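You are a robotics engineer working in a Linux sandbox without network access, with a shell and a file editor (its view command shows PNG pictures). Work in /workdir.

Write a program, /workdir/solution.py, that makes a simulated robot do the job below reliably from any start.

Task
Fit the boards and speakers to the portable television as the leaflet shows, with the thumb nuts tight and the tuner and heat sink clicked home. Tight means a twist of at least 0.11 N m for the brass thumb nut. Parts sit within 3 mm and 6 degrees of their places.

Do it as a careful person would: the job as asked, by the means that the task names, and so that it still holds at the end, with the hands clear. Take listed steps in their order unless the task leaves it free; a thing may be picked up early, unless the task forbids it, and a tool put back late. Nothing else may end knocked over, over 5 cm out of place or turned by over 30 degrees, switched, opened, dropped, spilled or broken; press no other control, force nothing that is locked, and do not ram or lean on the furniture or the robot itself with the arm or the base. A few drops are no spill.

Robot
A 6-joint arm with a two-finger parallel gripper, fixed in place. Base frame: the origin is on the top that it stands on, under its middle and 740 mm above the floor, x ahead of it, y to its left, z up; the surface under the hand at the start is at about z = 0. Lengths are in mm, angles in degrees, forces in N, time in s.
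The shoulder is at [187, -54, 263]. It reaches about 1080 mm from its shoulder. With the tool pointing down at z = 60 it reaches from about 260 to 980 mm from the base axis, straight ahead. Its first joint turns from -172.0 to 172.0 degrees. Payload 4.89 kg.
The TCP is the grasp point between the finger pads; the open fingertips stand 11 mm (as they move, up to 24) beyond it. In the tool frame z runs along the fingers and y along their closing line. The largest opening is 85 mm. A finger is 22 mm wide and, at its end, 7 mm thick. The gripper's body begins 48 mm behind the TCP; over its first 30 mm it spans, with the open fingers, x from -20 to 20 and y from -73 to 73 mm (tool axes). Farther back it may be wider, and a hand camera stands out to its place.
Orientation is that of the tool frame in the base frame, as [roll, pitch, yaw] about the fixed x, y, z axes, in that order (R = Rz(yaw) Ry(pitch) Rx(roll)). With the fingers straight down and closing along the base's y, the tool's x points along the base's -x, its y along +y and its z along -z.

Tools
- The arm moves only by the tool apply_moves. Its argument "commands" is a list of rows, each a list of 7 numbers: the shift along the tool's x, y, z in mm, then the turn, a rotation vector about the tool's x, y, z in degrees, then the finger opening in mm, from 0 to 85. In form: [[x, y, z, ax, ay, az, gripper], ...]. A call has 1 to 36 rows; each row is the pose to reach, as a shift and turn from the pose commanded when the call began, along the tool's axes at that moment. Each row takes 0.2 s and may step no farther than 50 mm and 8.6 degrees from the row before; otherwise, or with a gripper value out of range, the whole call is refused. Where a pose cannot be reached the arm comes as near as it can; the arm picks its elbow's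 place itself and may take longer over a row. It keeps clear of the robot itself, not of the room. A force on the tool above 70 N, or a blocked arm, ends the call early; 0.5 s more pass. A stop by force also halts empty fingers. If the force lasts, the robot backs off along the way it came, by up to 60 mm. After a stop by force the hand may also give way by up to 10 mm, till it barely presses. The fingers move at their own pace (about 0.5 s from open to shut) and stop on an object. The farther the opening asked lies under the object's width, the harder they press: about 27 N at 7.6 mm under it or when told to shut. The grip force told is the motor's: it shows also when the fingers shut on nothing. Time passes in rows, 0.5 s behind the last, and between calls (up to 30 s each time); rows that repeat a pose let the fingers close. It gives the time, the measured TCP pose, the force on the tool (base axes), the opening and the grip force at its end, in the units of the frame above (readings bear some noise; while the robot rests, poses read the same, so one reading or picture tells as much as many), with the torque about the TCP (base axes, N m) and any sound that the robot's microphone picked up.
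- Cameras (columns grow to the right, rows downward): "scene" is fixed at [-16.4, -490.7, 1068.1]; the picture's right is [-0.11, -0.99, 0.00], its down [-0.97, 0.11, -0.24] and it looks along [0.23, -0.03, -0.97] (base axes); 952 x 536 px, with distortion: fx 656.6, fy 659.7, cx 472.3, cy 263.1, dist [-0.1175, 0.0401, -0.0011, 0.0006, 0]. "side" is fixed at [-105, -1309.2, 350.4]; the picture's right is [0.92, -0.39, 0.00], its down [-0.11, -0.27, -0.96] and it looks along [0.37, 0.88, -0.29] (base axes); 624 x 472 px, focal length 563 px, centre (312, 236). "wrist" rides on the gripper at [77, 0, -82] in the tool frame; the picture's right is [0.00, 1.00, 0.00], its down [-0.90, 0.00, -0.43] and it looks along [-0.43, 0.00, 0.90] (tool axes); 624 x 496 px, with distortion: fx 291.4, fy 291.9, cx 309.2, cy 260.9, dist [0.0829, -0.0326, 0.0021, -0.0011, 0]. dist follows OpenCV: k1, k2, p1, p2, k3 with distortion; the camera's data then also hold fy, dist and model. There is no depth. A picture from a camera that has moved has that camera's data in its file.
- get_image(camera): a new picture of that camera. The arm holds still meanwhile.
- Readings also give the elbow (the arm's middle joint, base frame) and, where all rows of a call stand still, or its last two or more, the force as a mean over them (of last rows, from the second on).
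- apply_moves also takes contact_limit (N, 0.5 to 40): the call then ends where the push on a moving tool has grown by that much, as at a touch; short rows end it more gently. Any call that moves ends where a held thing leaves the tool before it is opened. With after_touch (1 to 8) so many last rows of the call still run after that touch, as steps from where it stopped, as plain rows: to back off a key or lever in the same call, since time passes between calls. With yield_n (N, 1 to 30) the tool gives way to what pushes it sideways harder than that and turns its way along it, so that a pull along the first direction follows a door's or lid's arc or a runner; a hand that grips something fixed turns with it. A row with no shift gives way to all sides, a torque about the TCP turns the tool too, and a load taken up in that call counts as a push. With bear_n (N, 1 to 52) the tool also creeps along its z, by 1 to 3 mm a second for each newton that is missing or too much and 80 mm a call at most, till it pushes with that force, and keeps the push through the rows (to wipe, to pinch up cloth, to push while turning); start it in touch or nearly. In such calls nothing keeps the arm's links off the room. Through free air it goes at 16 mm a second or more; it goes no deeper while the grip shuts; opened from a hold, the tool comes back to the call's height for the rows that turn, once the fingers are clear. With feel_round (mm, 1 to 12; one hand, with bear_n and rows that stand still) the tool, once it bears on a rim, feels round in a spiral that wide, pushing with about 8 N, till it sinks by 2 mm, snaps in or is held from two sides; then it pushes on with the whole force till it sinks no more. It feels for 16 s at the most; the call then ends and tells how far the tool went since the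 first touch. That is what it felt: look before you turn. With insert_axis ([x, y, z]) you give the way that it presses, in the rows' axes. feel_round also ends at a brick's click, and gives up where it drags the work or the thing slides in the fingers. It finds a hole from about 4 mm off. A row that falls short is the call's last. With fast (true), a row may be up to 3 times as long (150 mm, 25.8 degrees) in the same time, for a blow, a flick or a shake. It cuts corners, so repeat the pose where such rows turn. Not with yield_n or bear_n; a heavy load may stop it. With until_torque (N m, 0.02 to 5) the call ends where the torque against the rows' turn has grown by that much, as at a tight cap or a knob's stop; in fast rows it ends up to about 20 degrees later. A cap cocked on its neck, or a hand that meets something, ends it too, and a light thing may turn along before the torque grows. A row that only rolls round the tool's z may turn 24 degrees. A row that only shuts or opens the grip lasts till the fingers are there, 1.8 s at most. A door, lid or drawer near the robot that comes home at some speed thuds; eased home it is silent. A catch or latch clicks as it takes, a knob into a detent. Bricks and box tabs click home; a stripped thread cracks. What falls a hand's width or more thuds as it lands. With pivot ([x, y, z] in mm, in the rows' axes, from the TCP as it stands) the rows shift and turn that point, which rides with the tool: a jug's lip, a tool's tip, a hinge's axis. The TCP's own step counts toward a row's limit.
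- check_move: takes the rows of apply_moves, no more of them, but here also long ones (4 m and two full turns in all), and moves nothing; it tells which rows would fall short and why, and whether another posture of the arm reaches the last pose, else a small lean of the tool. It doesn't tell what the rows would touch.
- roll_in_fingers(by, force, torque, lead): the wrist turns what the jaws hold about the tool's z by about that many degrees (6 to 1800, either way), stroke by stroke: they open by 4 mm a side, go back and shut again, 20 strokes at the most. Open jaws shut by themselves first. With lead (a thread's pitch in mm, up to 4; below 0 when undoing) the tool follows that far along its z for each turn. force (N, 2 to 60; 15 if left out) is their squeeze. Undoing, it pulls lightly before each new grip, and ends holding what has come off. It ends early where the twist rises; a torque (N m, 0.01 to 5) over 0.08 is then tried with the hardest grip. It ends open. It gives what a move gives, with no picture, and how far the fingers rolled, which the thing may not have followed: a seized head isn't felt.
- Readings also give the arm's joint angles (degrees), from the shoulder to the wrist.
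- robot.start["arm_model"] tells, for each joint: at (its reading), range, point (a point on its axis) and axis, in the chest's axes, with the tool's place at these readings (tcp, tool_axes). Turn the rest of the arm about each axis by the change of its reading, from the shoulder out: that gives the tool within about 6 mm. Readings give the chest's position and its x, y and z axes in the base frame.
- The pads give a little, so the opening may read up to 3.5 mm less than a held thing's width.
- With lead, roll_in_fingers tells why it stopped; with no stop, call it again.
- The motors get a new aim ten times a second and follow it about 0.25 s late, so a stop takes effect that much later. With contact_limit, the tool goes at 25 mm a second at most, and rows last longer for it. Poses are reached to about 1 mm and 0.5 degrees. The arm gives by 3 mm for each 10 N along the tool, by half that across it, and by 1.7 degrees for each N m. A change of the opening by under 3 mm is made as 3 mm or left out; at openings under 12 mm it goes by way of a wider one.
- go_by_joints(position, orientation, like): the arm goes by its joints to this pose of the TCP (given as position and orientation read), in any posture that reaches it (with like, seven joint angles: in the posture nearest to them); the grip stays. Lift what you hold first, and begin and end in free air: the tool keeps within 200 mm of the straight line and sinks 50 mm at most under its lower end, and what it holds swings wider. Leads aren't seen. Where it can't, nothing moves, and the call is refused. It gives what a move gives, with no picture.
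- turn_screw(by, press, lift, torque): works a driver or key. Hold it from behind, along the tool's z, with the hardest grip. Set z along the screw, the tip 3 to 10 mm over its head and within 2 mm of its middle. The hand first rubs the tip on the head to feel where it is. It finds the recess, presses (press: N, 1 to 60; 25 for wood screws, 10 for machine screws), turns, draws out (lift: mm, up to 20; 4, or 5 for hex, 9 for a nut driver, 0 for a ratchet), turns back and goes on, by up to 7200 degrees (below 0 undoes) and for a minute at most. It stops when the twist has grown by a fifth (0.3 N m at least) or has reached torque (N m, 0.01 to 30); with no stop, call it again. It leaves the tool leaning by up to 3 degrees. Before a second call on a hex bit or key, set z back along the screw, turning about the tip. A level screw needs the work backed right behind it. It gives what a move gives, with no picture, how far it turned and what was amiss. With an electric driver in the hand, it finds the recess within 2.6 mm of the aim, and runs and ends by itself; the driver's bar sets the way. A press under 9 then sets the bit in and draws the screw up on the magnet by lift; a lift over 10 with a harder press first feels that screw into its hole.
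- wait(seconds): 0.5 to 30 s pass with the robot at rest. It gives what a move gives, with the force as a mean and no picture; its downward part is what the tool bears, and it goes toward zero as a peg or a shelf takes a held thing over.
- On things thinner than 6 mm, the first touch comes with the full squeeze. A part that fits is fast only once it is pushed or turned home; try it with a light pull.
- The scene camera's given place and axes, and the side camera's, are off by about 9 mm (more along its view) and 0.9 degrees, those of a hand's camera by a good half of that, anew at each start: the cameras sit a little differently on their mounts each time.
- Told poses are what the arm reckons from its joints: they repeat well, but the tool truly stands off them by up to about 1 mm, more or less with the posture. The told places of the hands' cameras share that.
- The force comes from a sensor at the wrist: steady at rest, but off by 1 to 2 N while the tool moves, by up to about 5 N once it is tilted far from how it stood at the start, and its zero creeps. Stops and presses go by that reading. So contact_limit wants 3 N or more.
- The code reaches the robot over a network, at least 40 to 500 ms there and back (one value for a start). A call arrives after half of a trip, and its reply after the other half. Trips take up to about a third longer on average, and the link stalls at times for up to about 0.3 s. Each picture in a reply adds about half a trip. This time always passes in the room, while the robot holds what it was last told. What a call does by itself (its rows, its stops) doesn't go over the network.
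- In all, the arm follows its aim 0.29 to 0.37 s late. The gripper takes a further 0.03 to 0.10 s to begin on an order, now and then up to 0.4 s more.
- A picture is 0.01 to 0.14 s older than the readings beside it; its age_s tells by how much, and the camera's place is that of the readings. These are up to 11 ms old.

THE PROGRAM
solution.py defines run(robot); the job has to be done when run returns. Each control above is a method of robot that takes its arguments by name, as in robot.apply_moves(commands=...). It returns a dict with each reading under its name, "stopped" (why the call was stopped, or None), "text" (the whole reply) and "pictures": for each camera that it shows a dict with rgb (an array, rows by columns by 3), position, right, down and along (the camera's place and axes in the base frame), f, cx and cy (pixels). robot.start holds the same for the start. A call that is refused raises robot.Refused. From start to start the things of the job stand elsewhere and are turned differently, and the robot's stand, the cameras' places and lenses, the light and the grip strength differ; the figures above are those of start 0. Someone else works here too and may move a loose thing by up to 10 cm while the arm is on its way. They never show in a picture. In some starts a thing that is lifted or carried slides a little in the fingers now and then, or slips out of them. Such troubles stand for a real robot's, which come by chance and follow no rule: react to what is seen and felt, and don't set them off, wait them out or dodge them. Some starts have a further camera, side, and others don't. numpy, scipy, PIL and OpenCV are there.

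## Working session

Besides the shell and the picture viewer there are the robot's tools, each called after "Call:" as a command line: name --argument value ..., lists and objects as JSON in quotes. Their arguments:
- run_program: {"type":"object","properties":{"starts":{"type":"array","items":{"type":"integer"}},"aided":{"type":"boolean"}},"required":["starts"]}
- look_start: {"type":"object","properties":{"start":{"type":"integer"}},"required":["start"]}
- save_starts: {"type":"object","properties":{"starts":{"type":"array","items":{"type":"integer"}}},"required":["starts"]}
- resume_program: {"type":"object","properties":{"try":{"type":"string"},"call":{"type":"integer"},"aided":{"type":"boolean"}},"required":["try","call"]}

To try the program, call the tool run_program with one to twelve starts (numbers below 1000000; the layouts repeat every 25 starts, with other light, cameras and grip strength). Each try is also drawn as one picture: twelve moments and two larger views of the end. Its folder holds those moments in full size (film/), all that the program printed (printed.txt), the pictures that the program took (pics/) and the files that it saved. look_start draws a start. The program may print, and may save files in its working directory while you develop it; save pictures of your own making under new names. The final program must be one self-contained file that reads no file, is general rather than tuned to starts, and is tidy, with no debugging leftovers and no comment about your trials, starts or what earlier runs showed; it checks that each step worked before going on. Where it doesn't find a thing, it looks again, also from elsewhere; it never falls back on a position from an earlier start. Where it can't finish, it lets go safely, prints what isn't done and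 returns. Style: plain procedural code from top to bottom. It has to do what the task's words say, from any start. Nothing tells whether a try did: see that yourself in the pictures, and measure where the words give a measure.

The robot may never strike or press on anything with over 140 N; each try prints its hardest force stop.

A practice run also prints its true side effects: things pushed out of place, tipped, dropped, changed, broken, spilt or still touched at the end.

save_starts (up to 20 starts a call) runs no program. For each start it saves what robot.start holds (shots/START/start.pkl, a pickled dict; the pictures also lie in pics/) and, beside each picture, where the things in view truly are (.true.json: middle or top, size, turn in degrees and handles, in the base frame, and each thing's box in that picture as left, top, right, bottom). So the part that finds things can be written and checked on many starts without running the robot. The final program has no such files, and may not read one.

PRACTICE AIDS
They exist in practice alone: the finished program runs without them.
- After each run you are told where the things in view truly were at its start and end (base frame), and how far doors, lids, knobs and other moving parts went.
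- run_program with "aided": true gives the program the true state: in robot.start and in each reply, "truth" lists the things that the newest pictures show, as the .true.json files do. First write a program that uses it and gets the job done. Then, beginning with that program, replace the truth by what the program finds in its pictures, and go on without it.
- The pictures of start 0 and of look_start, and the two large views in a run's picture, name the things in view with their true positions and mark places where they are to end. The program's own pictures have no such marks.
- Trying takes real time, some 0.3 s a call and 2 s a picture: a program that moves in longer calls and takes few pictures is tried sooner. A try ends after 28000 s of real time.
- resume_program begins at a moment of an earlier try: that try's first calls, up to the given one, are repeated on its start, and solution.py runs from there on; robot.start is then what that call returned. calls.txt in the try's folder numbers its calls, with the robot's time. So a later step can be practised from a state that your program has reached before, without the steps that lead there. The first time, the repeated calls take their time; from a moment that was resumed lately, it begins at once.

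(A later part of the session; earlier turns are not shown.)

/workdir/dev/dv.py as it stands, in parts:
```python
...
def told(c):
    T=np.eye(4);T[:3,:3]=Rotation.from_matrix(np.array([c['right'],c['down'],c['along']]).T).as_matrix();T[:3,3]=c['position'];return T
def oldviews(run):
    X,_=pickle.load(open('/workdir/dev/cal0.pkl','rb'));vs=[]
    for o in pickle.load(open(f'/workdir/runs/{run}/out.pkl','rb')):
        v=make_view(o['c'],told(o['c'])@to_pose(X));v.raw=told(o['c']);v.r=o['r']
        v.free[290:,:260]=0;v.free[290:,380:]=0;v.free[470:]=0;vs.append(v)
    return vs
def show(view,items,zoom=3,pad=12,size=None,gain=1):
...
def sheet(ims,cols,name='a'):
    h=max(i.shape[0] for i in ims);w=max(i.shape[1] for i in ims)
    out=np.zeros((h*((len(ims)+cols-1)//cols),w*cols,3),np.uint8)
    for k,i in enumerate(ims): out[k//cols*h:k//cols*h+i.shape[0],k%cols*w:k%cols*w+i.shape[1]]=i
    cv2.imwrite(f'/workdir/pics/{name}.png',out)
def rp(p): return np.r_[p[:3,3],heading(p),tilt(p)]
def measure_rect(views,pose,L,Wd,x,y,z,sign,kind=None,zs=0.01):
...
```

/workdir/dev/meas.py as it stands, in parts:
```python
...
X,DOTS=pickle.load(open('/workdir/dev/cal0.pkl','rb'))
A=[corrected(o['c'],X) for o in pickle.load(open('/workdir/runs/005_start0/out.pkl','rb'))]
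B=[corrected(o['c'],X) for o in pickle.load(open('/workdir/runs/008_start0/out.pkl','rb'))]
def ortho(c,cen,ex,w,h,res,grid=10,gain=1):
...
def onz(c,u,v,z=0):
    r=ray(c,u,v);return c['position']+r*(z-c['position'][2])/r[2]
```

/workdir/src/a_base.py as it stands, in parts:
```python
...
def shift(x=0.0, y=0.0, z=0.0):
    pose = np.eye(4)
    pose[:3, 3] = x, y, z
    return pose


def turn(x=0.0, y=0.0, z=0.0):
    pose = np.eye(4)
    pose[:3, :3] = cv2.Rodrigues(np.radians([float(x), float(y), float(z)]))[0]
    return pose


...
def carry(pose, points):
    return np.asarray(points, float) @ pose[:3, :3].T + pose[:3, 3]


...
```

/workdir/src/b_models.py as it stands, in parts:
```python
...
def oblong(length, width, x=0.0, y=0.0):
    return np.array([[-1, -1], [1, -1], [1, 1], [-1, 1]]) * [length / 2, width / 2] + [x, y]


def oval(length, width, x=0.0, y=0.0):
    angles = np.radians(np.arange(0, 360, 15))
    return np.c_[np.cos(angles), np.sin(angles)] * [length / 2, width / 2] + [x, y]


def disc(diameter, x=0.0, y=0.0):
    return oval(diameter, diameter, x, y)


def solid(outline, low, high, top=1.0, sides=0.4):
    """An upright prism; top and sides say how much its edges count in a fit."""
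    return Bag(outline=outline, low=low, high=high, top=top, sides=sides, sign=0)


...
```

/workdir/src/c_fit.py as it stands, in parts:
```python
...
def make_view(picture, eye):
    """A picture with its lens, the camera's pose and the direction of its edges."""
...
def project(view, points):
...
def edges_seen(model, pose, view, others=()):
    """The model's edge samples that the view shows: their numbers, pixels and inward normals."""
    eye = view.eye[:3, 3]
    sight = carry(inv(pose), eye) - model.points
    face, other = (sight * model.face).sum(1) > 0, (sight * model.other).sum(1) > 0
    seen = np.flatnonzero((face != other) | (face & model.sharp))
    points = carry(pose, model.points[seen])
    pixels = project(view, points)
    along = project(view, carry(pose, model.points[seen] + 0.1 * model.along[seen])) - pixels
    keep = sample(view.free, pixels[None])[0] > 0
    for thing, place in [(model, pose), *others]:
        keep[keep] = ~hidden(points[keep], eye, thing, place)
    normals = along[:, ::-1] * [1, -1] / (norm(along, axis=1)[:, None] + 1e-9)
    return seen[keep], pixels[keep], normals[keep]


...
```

View /workdir/pics/a.png

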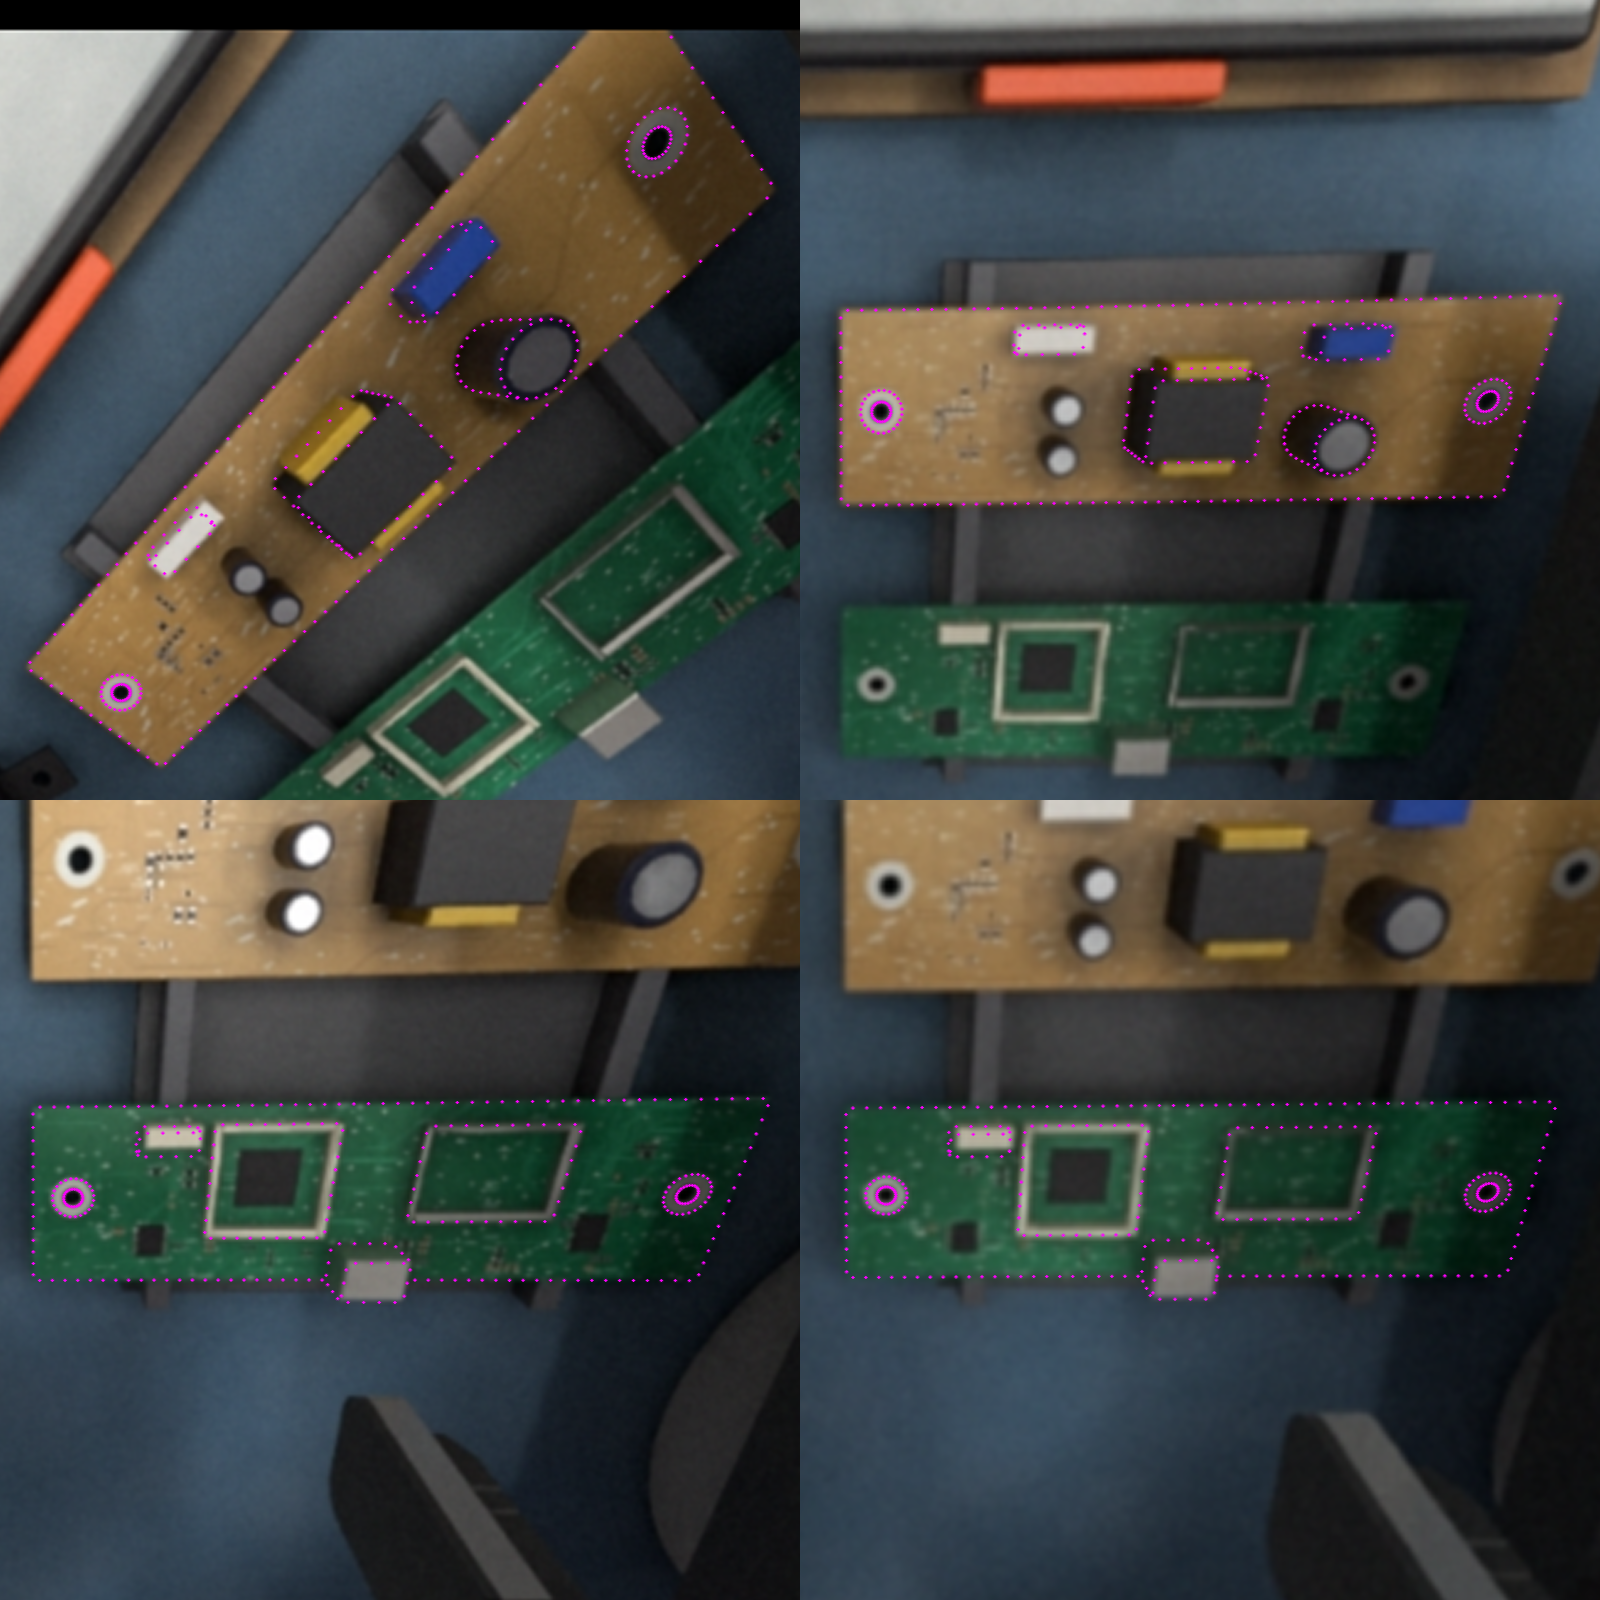

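```bash
cd /workdir/dev; cat > t4.py <<'E'
from dv import *
A=oldviews('005_start0');B=oldviews('008_start0')
vs=A[22:33];ims=[]
def best(m,cands,vs):
    r=[fit(m,p,vs,[4,4,.5,0,0,6],(6,4,3,2,1.5)) for p in cands];return max(r,key=lambda a:a[1])
o=np.array([.8,-.7,0])
def pics(m,p):
    d=[norm(v.eye[:3,3]-p[:3,3])+1e4*(len(edges_seen(m,p,v)[0])<.3*len(m.points)) for v in vs]
    for k in np.argsort(d)[:3]: ims.append(show(vs[k],[(m,p)],size=320,gain=1.6))
from meas import onz,A as AA
p,s=best(SINK,[shift(*onz(AA[24],503,160,18)[:2])@turn(z=a) for a in range(0,90,15)],vs);print('sink',rp(p),s,measure_rect(vs,p,30,30,0,0,18,0,None,3));pics(SINK,p)
p,s=best(TUNER,[shift(*onz(AA[24],303,250,16)[:2])@turn(z=a) for a in range(0,360,15)],vs);print('tuner',rp(p),s,measure_rect(vs,p,36,24,0,0,16,0,None,3),measure_rect(vs,p,26,13,0,0,16,1,None,3));pics(TUNER,p)
p,s=best(SPEAKER,[shift(316,-737)@turn(z=166)],vs);print('speaker',rp(p),s,measure_rect(vs,p,74,34,0,0,24,0,None,3),measure_rect(vs,p,61,27.5,0,0,24,1,oval,3),measure_rect(vs,p,118,18,0,0,12.5,0,None,3),[measure_rect(vs,p,6.5,6.5,x,0,12.5,0,oval,3) for x in(-50,50)]);pics(SPEAKER,p)
for m,at,d,h,b in((NUT,(239,-671),20,14,5),(SPACER,(173,-682),13,12,6),(BUSH,(64,-655),15,10,6)):
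    p,s=best(m,[shift(*at)],vs);print(rp(p),s,measure_rect(vs,p,d,d,0,0,h,0,oval,3),measure_rect(vs,p,b,b,0,0,h,-1,oval,3));pics(m,p)
sheet(ims,6)
E
python3 t4.py
```

```text
sink [ 375.5  -651.4     0.84   80.77    0.  ] 0.7191524787859169 [29.89 29.76 -0.07  0.11 18.21]
tuner [ 419.51 -741.98   -0.3  -153.88    0.  ] 0.6934458349164041 [35.43 23.42  0.25 -0.28 16.29] [26.   12.08  0.32 -0.26 17.08]
speaker [ 316.64 -737.94   -0.23  166.33    0.  ] 0.5013187335510267 [73.57 33.74 -0.14  0.02 22.46] [61.79 27.83 -0.13  0.17 24.56] [118.05  18.24  -0.13  -0.04  12.24] [array([  6.67,   6.79, -49.96,   0.11,  12.52]), array([ 6.93,  6.95, 49.85, -0.07, 12.21])]
[ 240.08 -671.59   -0.05   -0.1     0.  ] 0.7164734048493644 [19.64 19.73  0.05  0.01 14.06] [ 5.44  5.48  0.09  0.05 14.24]
[ 174.16 -683.03    0.01   -0.4     0.  ] 0.7814257659531565 [12.96 13.15 -0.01  0.01 12.01] [ 5.58  5.67  0.    0.03 11.46]
[  65.01 -656.2    -0.15    0.19    0.  ] 0.7454764859901126 [14.49 15.03  0.02  0.05 10.17] [ 5.55  5.71 -0.01 -0.02  9.6 ]
```

View /workdir/pics/a.png

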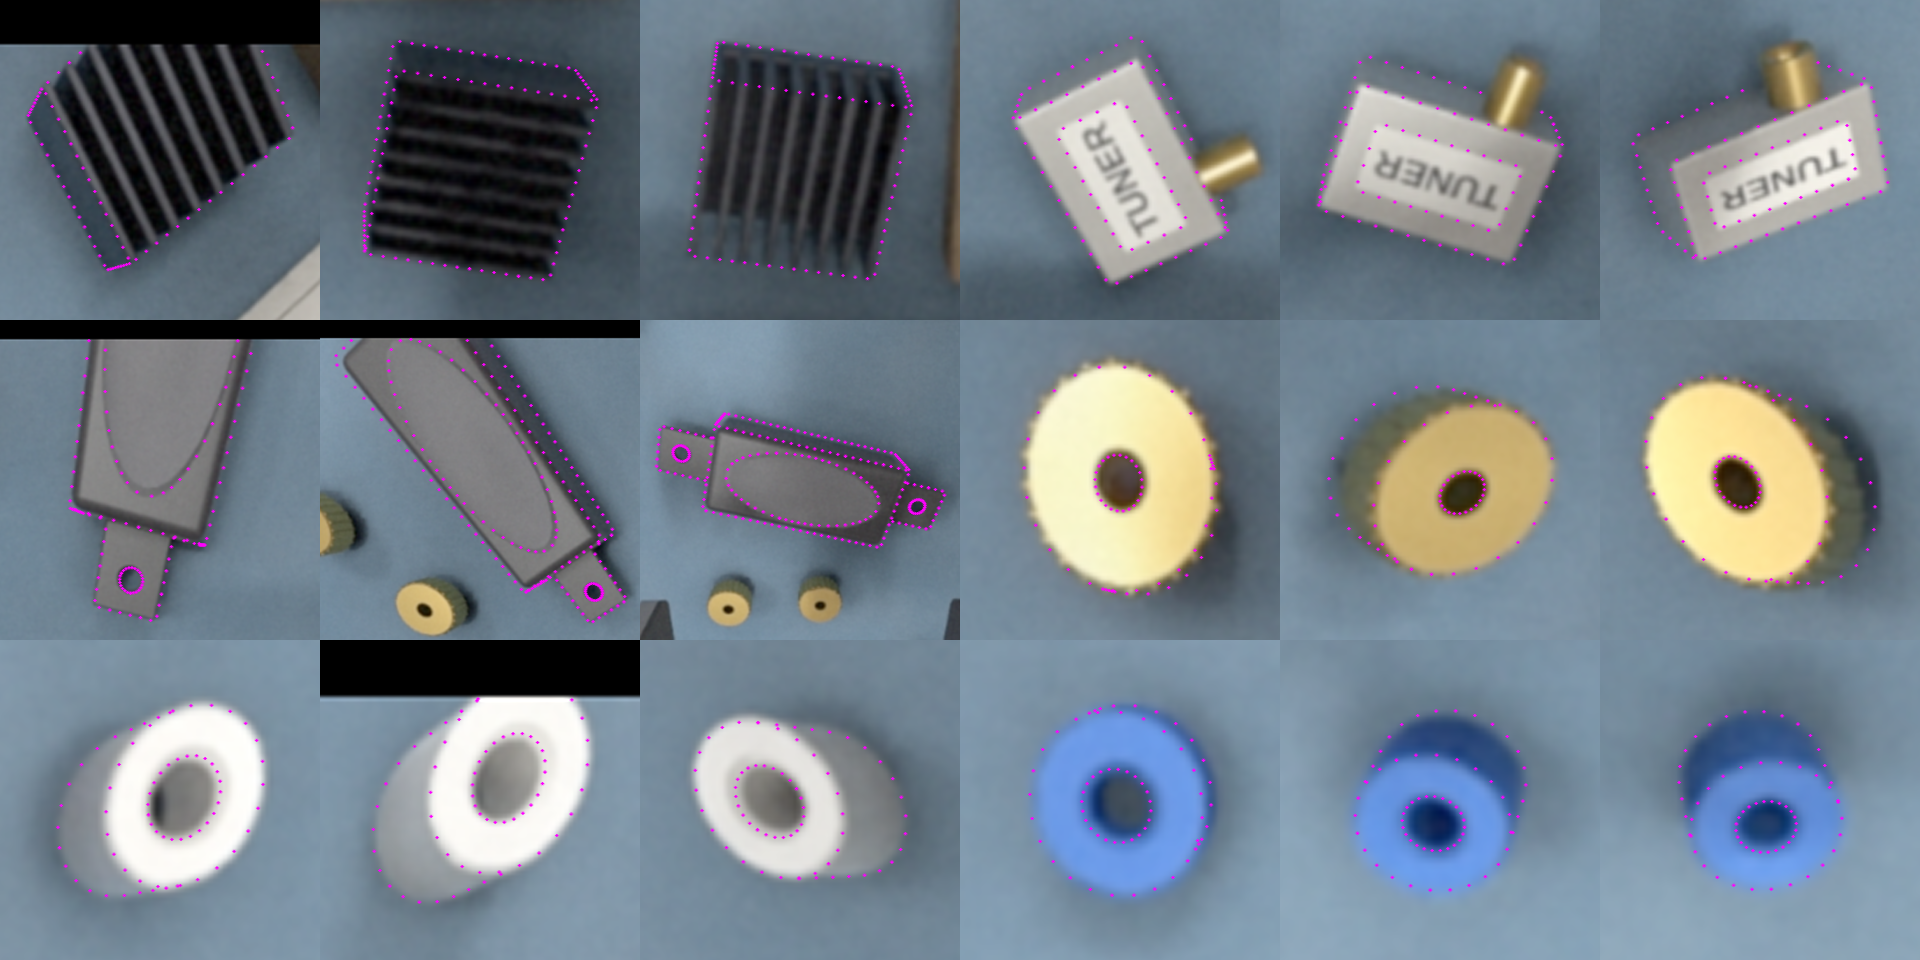

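```bash
cd /workdir; python3 - <<'E'
s=open('src/b_models.py').read()
s=s[:s.index('def solid(')]+'''def solid(outline, low, high, top=1.0, sides=0.4, crease=True):
    """An upright prism. top and sides weigh its edges in a fit; without crease only its silhouette counts."""
    return Bag(outline=outline, low=low, high=high, top=top, sides=sides, crease=crease, sign=0)


def block(outline, low, high):
    """A prism that only hides things and stands in the way."""
    return solid(outline, low, high, 0, 0)


def mark(outline, height, sign=0, weight=1.0):
    """A flat outline that is brighter (1) or darker (-1) inside, or either (0)."""
    return Bag(outline=outline, low=height, high=height, top=weight, sides=0, crease=True, sign=sign)


def make_model(pieces, spacing=3.0):
    """Edge samples, half-spaces and boxes (middle, half sizes, corner radius) of solids and marks."""
    samples, hulls, boxes = [], [], []

    def add_edge(a, b, face, other, crease, sign, weight):
        count = max(1, round(norm(b - a) / spacing))
        for share in (np.arange(count) + 0.5) / count if weight else ():
            samples.append(np.r_[a + share * (b - a), (b - a) / norm(b - a), face, other, crease, sign, weight])

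    for piece in pieces:
        corners = np.c_[piece.outline, np.zeros(len(piece.outline))]
        along = np.roll(corners, -1, 0) - corners
        outward = np.cross(along, UP) / norm(along, axis=1)[:, None]
        low, high, flat = piece.low * UP, piece.high * UP, piece.low == piece.high
        for k, (a, b) in enumerate(zip(corners, corners + along)):
            add_edge(a + high, b + high, UP, UP if flat else outward[k], piece.crease, piece.sign, piece.top)
            add_edge(a + low, b + low, -UP, outward[k], False, 0, piece.sides / 2)
            add_edge(a + low, a + high, outward[k - 1], outward[k], False, 0, piece.sides)
        if not flat:
            hulls.append((np.r_[outward, [UP, -UP]], np.r_[(outward * corners).sum(1), piece.high, -piece.low]))
            half = (np.ptp(corners, axis=0) + high - low) / 2
            boxes.append(np.r_[corners.mean(0) + (low + high) / 2, half, half[0] * (len(corners) > 4)])
    table = np.array(samples).reshape(-1, 15)
    return Bag(points=table[:, :3], along=table[:, 3:6], face=table[:, 6:9], other=table[:, 9:12],
               crease=table[:, 12] > 0, sign=table[:, 13], weight=table[:, 14], hulls=hulls, boxes=np.array(boxes))


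def ring_model(diameter, height):
    return make_model([solid(disc(diameter), 0, height), mark(disc(5.6), height - 0.3, -1, 0.5)])


def board_model(pieces):
    holes = [mark(disc(size, x), THICK, sign, 0.6) for x in (-88, 88) for size, sign in ((12.3, 0), (5.6, -1))]
    return make_model([solid(oblong(200, 56), 0, THICK, 1, 0)] + holes + pieces, 4)


# The television's frame lies on the table under its middle: x along it, y toward the leaflet.
PLATE, STUD_TOP, PEG_TOP, THICK = 34.0, 58.0, 54.0, 1.6
STUDS = [(-138, 70), (38, 70), (-38, -2), (138, -2)]
PEGS = [(-140, -78), (-40, -78), (40, -78), (140, -78)]

TV = make_model(
    [block(oblong(370, 258), 0, 12), block(oblong(348, 232), 12, 31), solid(oblong(340, 224), 32, PLATE, 0.2, 0.4, False),
     mark(oblong(60, 28, -125, -4), PLATE, 1, 0.5)]
    + [block(oblong(16, 62, x), 12, 36) for x in (-178, 178)]
    + [mark(disc(6, x, y), PLATE + 0.2, -1, 0.7) for x in (-160, 0, 160) for y in (-102, 102)]
    + [mark(oblong(3, 28, 74.8 + 8 * k, 88), PLATE + 0.1, -1, 0.3) for k in range(11)]
    + [solid(disc(5, *at), PLATE, STUD_TOP - 1, 0, 0.7) for at in STUDS]
    + [solid(disc(5, *at), PLATE, PEG_TOP - 3, 0, 0.7) for at in PEGS])
BENCH = make_model([
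    block(oblong(172, 132, -302.5, -36), 0, 4), block(oblong(172, 8, -302.5, -94), 4, 16), block(oblong(172, 8, -302.5, 22), 4, 16),
    block(oblong(420, 160, 575, 252), 0, 8), block(oblong(290, 90, 592, 97), 0, 90), block(oblong(400, 260, 935, 150), 0, 260),
    block(oblong(400, 180, 670, -65), 0, 12), block(oblong(4000, 200, 0, 470), 0, 2000)])
CARD = make_model([block(oblong(420, 20, 0, 10), 0, 303), mark(oblong(1, 1), 0, 0, 0)])
STAND = make_model([block(oblong(290, 354, 16, -54), 72, 102), block(disc(90, -85, -180), 100, 1100)])
TABLE = make_model([block(oblong(5000, 5000), -100, 0)])

SPACER, BUSH, NUT = ring_model(13, 12), ring_model(15, 10), ring_model(19.7, 14)
BROWN = board_model([solid(oblong(30, 22), THICK, 24.2), solid(disc(16, -41, 8), THICK, 21.6),
                     solid(oblong(18, 8, -42, -18), THICK, 13.6), solid(oblong(20, 7, 40, -20), THICK, 9.4)])
GREEN = board_model([solid(oblong(17.5, 13, 0, 21.7), THICK, 14.3), solid(oblong(16, 6, 60, -20), THICK, 6.4),
                     mark(oblong(40.8, 28.8, -30, -8), 6.1, 1), mark(oblong(35, 35, 31, -6), 6.1, 1),
                     mark(oblong(18, 18, 31, -6), 3, -1, 0.5)])
TUNER = make_model([solid(oblong(35.7, 23.7), 0, 16), mark(oblong(26, 12), 16.3, 1, 0.5), block(oblong(8, 10, -8, -17), 4, 12)])
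SINK = make_model([solid(oblong(30, 30), 0, 18)] + [mark(oblong(0.1, 24, x), 18, 0, 0.15) for x in np.linspace(-10.2, 10.2, 6)], 2)
SPEAKER = make_model([solid(oblong(74, 34), 0, 23, 0.5), solid(oblong(118, 18), 10, 12.4, 1, 0), mark(oval(61.8, 27.8), 24.4, 0, 0.7)]
                     + [mark(disc(6.8, x), 12.4, 0, 0.5) for x in (-50, 50)])


'''
open('src/b_models.py','w').write(s)
s=open('src/c_fit.py').read().replace('model.sharp','model.crease');open('src/c_fit.py','w').write(s)
E
cat > src/d_arm.py <<'E'
# ---------------------------------------------------------------- the arm and what it must keep clear of

SHOULDER = np.array([60.0, 0.0, 263.0])
UPPER, FORE, OFFSET, LINK, HAND = 425.0, 392.0, 133.5, 100.0, 242.0
LIMITS = np.array([[-167, -92, 9, -63, -150, -172], [167, 109, 162, 270, 150, 172]])
DOWN = np.diag([-1.0, 1.0, -1.0, 1.0])


def cross(a, b):
    return np.array([a[1] * b[2] - a[2] * b[1], a[2] * b[0] - a[0] * b[2], a[0] * b[1] - a[1] * b[0]])


def joints_for(tool, side):
    """Joint angles for a tool pose with the wrist bent to this side (1 or -1), or None."""
    z = tool[:3, 2]
    wrist = tool[:3, 3] - HAND * z - SHOULDER
    if norm(wrist[:2]) < OFFSET + 20:
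        return None
    pan = np.arctan2(wrist[1], wrist[0]) - np.arcsin(OFFSET / norm(wrist[:2]))
    ahead, left = np.array([np.cos(pan), np.sin(pan), 0]), np.array([-np.sin(pan), np.cos(pan), 0])
    if abs(z @ left) > 0.85:
        return None
    pitch = np.arctan2(-side * z @ ahead, -side * z[2])
    link = np.sin(pitch) * UP - np.cos(pitch) * ahead
    u, v = (wrist + LINK * link) @ ahead, (wrist + LINK * link)[2]
    bend = (u * u + v * v - UPPER ** 2 - FORE ** 2) / (2 * UPPER * FORE)
    if abs(bend) > 1:
        return None
    elbow = np.arccos(bend)
    lift = np.arctan2(u, v) - np.arctan2(FORE * np.sin(elbow), UPPER + FORE * bend)
    roll = np.arctan2(cross(link, tool[:3, 0]) @ z, link @ tool[:3, 0])
    joints = np.degrees([pan, lift, elbow, lift + elbow - pitch, side * np.arccos(z @ left), roll])
    joints[[0, 3]] = (joints[[0, 3]] + [180, 76]) % 360 - [180, 76]
    return joints if np.all((LIMITS[0] < joints) & (joints < LIMITS[1])) else None


def rod(a, b, radius, count):
    share = np.linspace(0, 1, count)[:, None]
    return np.c_[a + share * (b - a), np.full(count, radius)]


def arm_shape(joints):
    """The tool's pose and balls (x, y, z, radius) along the upper arm, the forearm and the wrist."""
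    pan, lift, elbow, wrist_pitch, bend, roll = np.radians(joints)
    ahead, left = np.array([np.cos(pan), np.sin(pan), 0]), np.array([-np.sin(pan), np.cos(pan), 0])
    knee = SHOULDER + UPPER * (np.sin(lift) * ahead + np.cos(lift) * UP)
    end = knee + FORE * (np.sin(lift + elbow) * ahead + np.cos(lift + elbow) * UP)
    pitch = lift + elbow - wrist_pitch
    link = np.sin(pitch) * UP - np.cos(pitch) * ahead
    wrist = end + OFFSET * left - LINK * link
    z = np.cos(bend) * left - np.sin(bend) * (np.sin(pitch) * ahead + np.cos(pitch) * UP)
    x = np.cos(roll) * link + np.sin(roll) * cross(z, link)
    tool = np.eye(4)
    tool[:3] = np.c_[x, cross(z, x), z, wrist + HAND * z]
    upper = np.r_[rod(SHOULDER - 150 * UP, SHOULDER + 20 * UP, 60, 6), rod(SHOULDER + 38 * left, SHOULDER + 158 * left, 60, 4),
                  rod(SHOULDER + 138 * left, knee + 138 * left, 50, 12)]
    fore = rod(knee + 7 * left, end + 7 * left, 40, 12)
    joint = np.r_[rod(end - 13 * left, end + 127 * left, 40, 4), rod(wrist + 110 * link, wrist, 40, 4),
                  rod(wrist - 20 * z, wrist + 60 * z, 40, 3)]
    return tool, upper, fore, joint


def finger_length(opening):
    """How far the fingertips stand beyond the TCP."""
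    return np.sqrt(57.1 ** 2 - (opening / 2 - 4.9) ** 2) - 32.3


def hand_shape(opening):
    """Balls that fill the fingers, the gripper's body and the camera, in the tool's frame."""
    tip, y = finger_length(opening), opening / 2
    finger = [(x, y + out, tip - 1.75, 1.75) for x in np.linspace(-9.25, 9.25, 5) for out in (1.75, 5.25)]
    finger += [(x, y + r, tip - back, r) for back, r in ((7, 3.5), (14, 3.5), (23, 6), (34, 7)) for x in (r - 11, 0, 11 - r)]
    finger += [(x, *rest) for x in (-7, 7) for rest in ((y + 11, tip - 50, 12), (y + 20, tip - 52, 12), (y / 2 + 12, -62, 12))]
    finger += [(0, y / 2 + 40, -62, 13), (0, 57, -80, 15)]
    body = [(0, 0, -105, 42), (0, 0, -145, 40), (84, 0, -98, 27), (55, 0, -125, 24), (-52, 0, -105, 22)]
    return np.r_[finger, np.multiply(finger, [1, -1, 1, 1]), body]


def place_balls(pose, balls):
    return np.c_[carry(pose, balls[:, :3]), balls[:, 3]]


def pack_boxes(things):
    """The boxes of (model, pose) pairs as arrays in the base frame."""
    return Bag(middle=np.concatenate([carry(pose, model.boxes[:, :3]) for model, pose in things]),
               axes=np.array([pose[:3, :3] for model, pose in things for _ in model.boxes]),
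               size=np.concatenate([model.boxes[:, 3:] for model, _ in things]))


def gap_to_boxes(balls, boxes, steep=1.0):
    """The least gap between balls and boxes; a gap above a box counts steep times."""
    local = np.abs((balls[None, :, :3] - boxes.middle[:, None]) @ boxes.axes)
    half, corner = boxes.size[:, None, :3], boxes.size[:, None, 3]
    beside = norm(np.maximum(local[..., :2] - half[..., :2] + corner[..., None], 0), axis=2) - corner - balls[:, 3]
    above = steep * (local[..., 2] - half[..., 2] - balls[:, 3])
    return (np.hypot(np.maximum(beside, 0), np.maximum(above, 0)) + np.minimum(np.maximum(beside, above), 0)).min()


def gap_between(a, b):
    return (norm(a[:, None, :3] - b[:, :3], axis=2) - a[:, None, 3] - b[:, 3]).min()


def clearance(joints, hand, boxes, steep=1.0):
    """The gap between arm and room, or below zero where the arm comes too near itself."""
    tool, upper, fore, wrist = arm_shape(joints)
    hand = place_balls(tool, hand)
    own = min(gap_between(np.r_[hand, wrist], upper), gap_between(hand, fore)) - 12
    return own if own < 0 else min(gap_to_boxes(hand, boxes, steep), gap_to_boxes(np.r_[fore, wrist], boxes) - 10)


E
cat > dev/t5.py <<'E'
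from dv import *
ims=[]
for i,cam in ((0,'side'),(1,'side'),(4,'side'),(11,'side'),(14,'scene'),(9,'scene'),(22,'side'),(7,'side')):
    s=pickle.load(open(f'/workdir/shots/{i}/start.pkl','rb'));c=s['pictures'][cam];v=make_view(c,told(c))
    T=np.eye(4);T[:3,:3]=Rotation.from_euler('xyz',s['orientation'],degrees=True).as_matrix();T[:3,3]=s['position']
    q=joints_for(T,1);tool,*b=arm_shape(q);print(q,s['joint angles'],abs(tool-T).max(),carry(inv(T),s['pictures']['wrist']['position']))
    balls=np.concatenate([b[2],place_balls(T,hand_shape(85))]);u=project(v,carry(T,[0,0,-90]));z=470/(420*c['f']/norm(T[:3,3]-v.eye[:3,3]))
    M=np.array([[z,0,235-u[0]*z],[0,z,235-u[1]*z]]);im=cv2.warpAffine(c['rgb'][:,:,::-1],M,(470,470),flags=cv2.INTER_CUBIC);im=np.uint8(255*(im/255)**.6)
    for p in balls:
        if p[3]>10: w=(project(v,p[:3])-u)*z+235;cv2.circle(im,tuple(w.astype(int)),int(p[3]*z*c['f']/norm(p[:3]-v.eye[:3,3])),(255,0,255),1)
    ims.append(im)
sheet(ims,4)
E
cd dev; python3 t5.py
```

```text
[-112.82   13.54   88.38  101.92   90.   -112.92] [-112.9, 13.5, 0.0, 88.4, 102.0, 90.0, -112.9] 7.105427357601002e-14 [ 76.    -0.57 -81.2 ]
[ -5.83 -17.85 119.71 101.86  90.    -5.83] [-5.9, -17.9, 0.0, 119.7, 101.8, 90.0, -5.9] 1.1368683772161603e-13 [ 77.5  -1.  -81.6]
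[-68.27 -12.03 120.77 108.74  90.   -68.37] [-68.3, -12.1, 0.0, 120.8, 108.7, 90.0, -68.4] 1.7053025658242404e-13 [ 77.     1.23 -81.7 ]
[-22.07 -14.92 124.42 109.59  89.96 -22.07] [-22.1, -15.0, 0.0, 124.5, 109.6, 90.0, -22.1] 5.684341886080802e-14 [ 79.26  -0.5  -80.44]
[  2.15   3.29  98.41 101.8   90.     2.25] [2.1, 3.3, 0.0, 98.4, 101.8, 90.0, 2.2] 8.526512829121202e-14 [ 76.56  -0.93 -81.33]
[-62.97 -11.47 111.83 100.36  90.   -62.97] [-63.0, -11.5, 0.0, 111.9, 100.4, 90.0, -63.0] 1.1368683772161603e-13 [ 75.8  -0.2 -81.5]
[-71.17 -10.15 117.08 106.93  90.   -71.17] [-71.3, -10.2, 0.0, 117.1, 107.0, 90.0, -71.3] 1.7053025658242404e-13 [ 77.5  -1.4 -81.5]
[-113.73    9.72   94.38  104.1    90.   -113.73] [-113.8, 9.7, 0.0, 94.4, 104.1, 90.0, -113.8] 1.1368683772161603e-13 [ 77.8   0.8 -81.3]
```

View /workdir/pics/a.png

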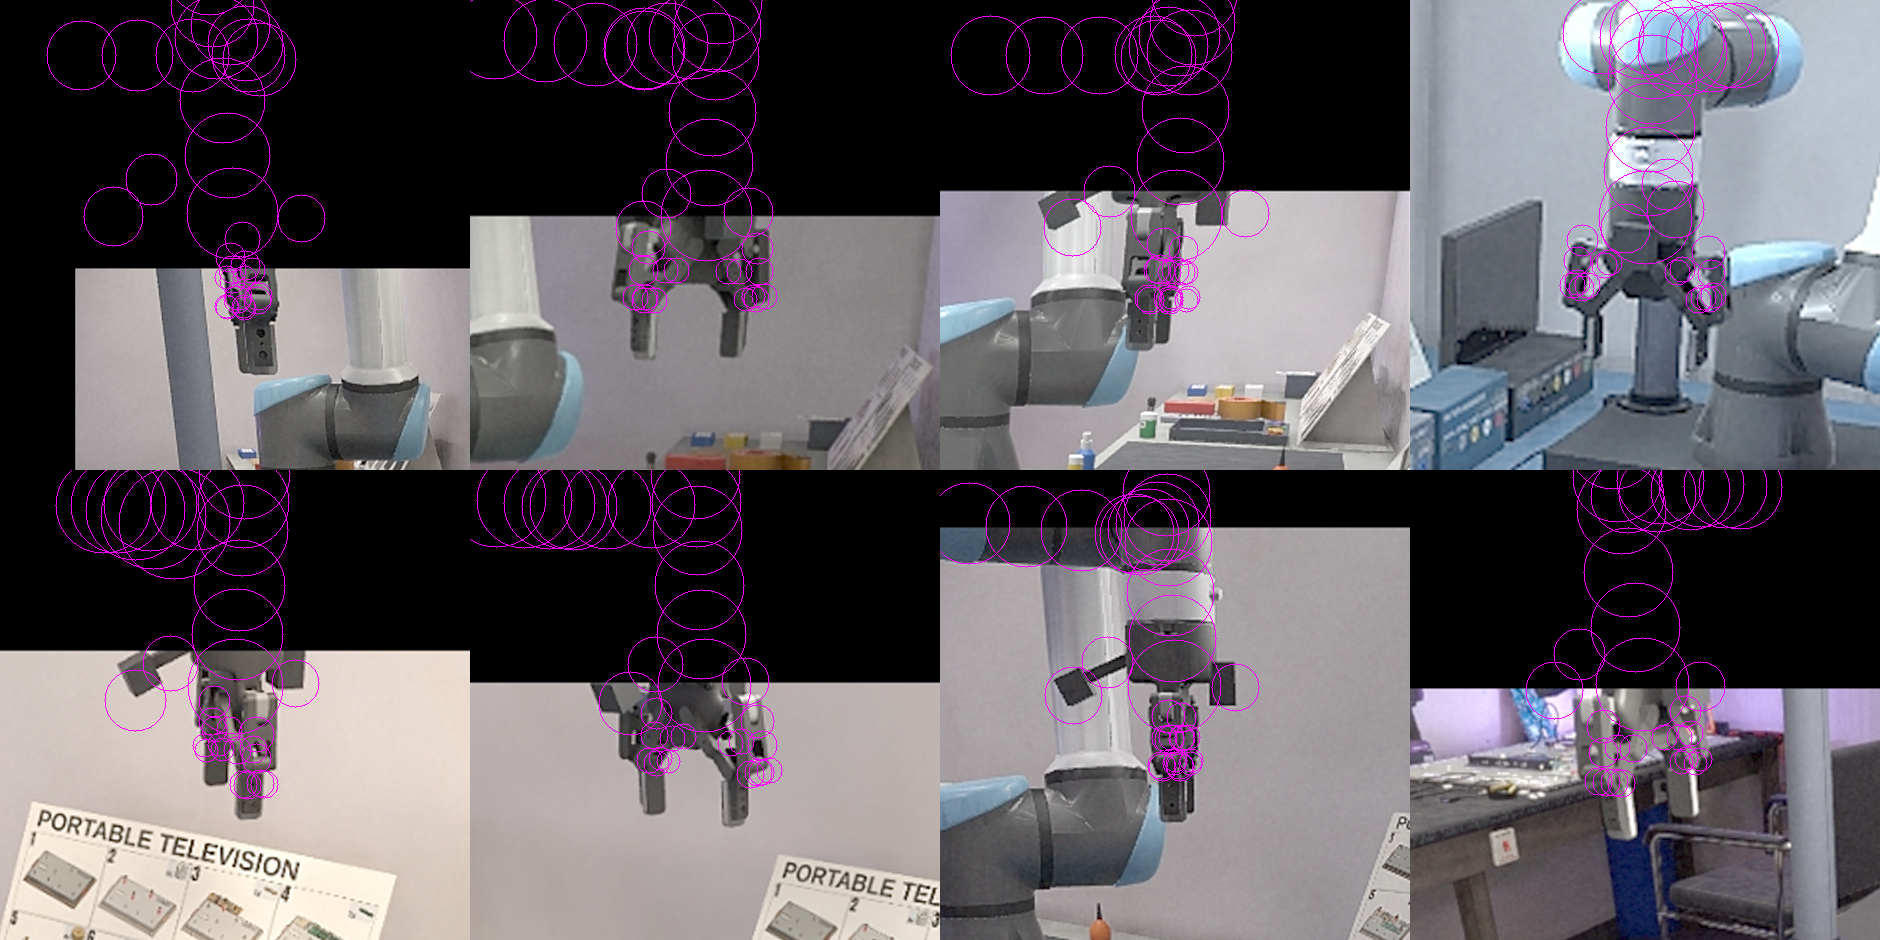

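```bash
cd /workdir; head -12 runs/008_start0/calls.txt | cut -c1-200; grep -n -i -m6 "short" runs/00[678]_start0/printed.txt | cut -c1-420; cat dev/e4.py | head -40; python3 -c "
import pickle
o=pickle.load(open('runs/008_start0/out.pkl','rb'))[5]['r'];print({k:v for k,v in o.items() if k!='pictures'})"
```

```text
1 2.5 s apply_moves
2 2.5 s get_image
3 4.4 s apply_moves
4 4.4 s get_image
5 7.7 s apply_moves
6 7.8 s get_image
7 9.8 s apply_moves
8 9.9 s get_image
9 13.2 s apply_moves
10 13.2 s get_image
11 14.3 s apply_moves
12 14.3 s get_image
runs/006_start0/printed.txt:16:1 0 330 [-36.  15.   0. 160. 176.  90. -36.] would fall short: row 3 (row 3: the arm would meet the robot's body; short by 35.0 mm and 0.0 degrees; no clear posture reaches the last pose from here; it does with the tool turned by [-11.0, 11.0, 0.0] degrees about the base axes)
runs/006_start0/printed.txt:17:1 0 300 [-41.  15.   0. 165. 180.  90. -41.] would fall short: row 3 (row 3: the arm would meet the robot's body; short by 95.0 mm and 0.0 degrees; another posture of the arm reaches the last pose)
runs/006_start0/printed.txt:18:1 0 270 [-47.  16.   0. 171. 187.  90. -47.] would fall short: row 3 (row 3: the arm would meet the robot's body; short by 123.0 mm and 0.0 degrees; another posture of the arm reaches the last pose)
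runs/006_start0/printed.txt:19:1 0 250 [-53.  21.   0. 175. 196.  90. -53.] would fall short: row 2, 3 (row 2: the arm would meet the robot's body; short by 11.0 mm and 0.0 degrees; no clear posture reaches the last pose from here; it does with the tool turned by [-11.0, 11.0, 0.0] degrees about the base axes)
runs/006_start0/printed.txt:20:1 0 232 None would fall short: row 2, 3 (row 2: the arm would meet the robot's body; short by 33.0 mm and 0.0 degrees; no clear posture reaches the last pose from here; it does with the tool turned by [0.0, 15.0, 0.0] degrees about the base axes)
runs/006_start0/printed.txt:21:1 0 210 None would fall short: row 2, 3 (row 2: the arm would meet the robot's body; short by 56.0 mm and 0.0 degrees; no clear posture reaches the last pose from here)
def run(robot):
    note(robot.start)
    go(robot,[300,-450,150],down(0))
    p0=S.p.copy();R0=S.R.copy()
    cum=np.zeros(3)
    def show(tag,r):
        print(tag,np.round(cum,2),np.round(R0.T@(S.p-p0)-cum,2),np.round(Rot.from_matrix(R0.T@S.R).as_rotvec(degrees=True),2),r['joint angles'])
    for ax in (0,2):
        for d in [.25]*12+[-.25]*12:
            v=np.zeros(3);v[ax]=d;cum=cum+v
            show('s',note(robot.apply_moves(commands=[[*v,0,0,0,85]])))
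    rng=np.random.default_rng(0)
    for mode in ('up','side','rand','slow'):
        for k in range(8):
            v=np.r_[rng.uniform(-1,1,2),0];cum=cum+v
            if mode=='up': rows=[v+[0,0,-10],v+[0,0,-10],v,v]
            if mode=='side': rows=[v+[4,4,0],v+[4,4,0],v,v]
            if mode=='rand': e=rng.normal(size=3)*10;rows=[v+e,v+e,v,v]
            if mode=='slow': rows=[v+[0,0,-10]]+[v+[0,0,-z] for z in (10,8,6,4,3,2,1,.5,0,0)]
            show(mode,note(robot.apply_moves(commands=[[*map(float,w),0,0,0,85] for w in rows])))
{'stopped': None, 'text': "t: 14.3\nposition: [59.6, -480.6, 149.9]\norientation: [-179.9, 0.0, -179.9]\ncontact_force: [0.2, 0.0, 0.5]\nft_torque: [-0.01, 0.04, -0.01]\nopening: 69.8\nfinger_force: 0.0\njoint angles: [-106.3, 12.6, 0.0, 124.3, 137.0, 90.0, -106.3]\nelbow: [41.0, -90.9, 677.9]\njoints allow a turn about the tool's z of: [280.0, -60.0]\nchest position: [-0.1, 0.0, 263.0]\nchest axes: [[1.0, 0.0, 0.0], [0.0, 1.0, 0.0], [0.0, 0.0, 1.0]]", 't': 14.3, 'position': [59.6, -480.6, 149.9], 'orientation': [-179.9, 0.0, -179.9], 'contact_force': [0.2, 0.0, 0.5], 'ft_torque': [-0.01, 0.04, -0.01], 'opening': 69.8, 'finger_force': 0.0, 'joint angles': [-106.3, 12.6, 0.0, 124.3, 137.0, 90.0, -106.3], 'elbow': [41.0, -90.9, 677.9], "joints allow a turn about the tool's z of": [280.0, -60.0], 'chest position': [-0.1, 0.0, 263.0], 'chest axes': [[1.0, 0.0, 0.0], [0.0, 1.0, 0.0], [0.0, 0.0, 1.0]]}
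```

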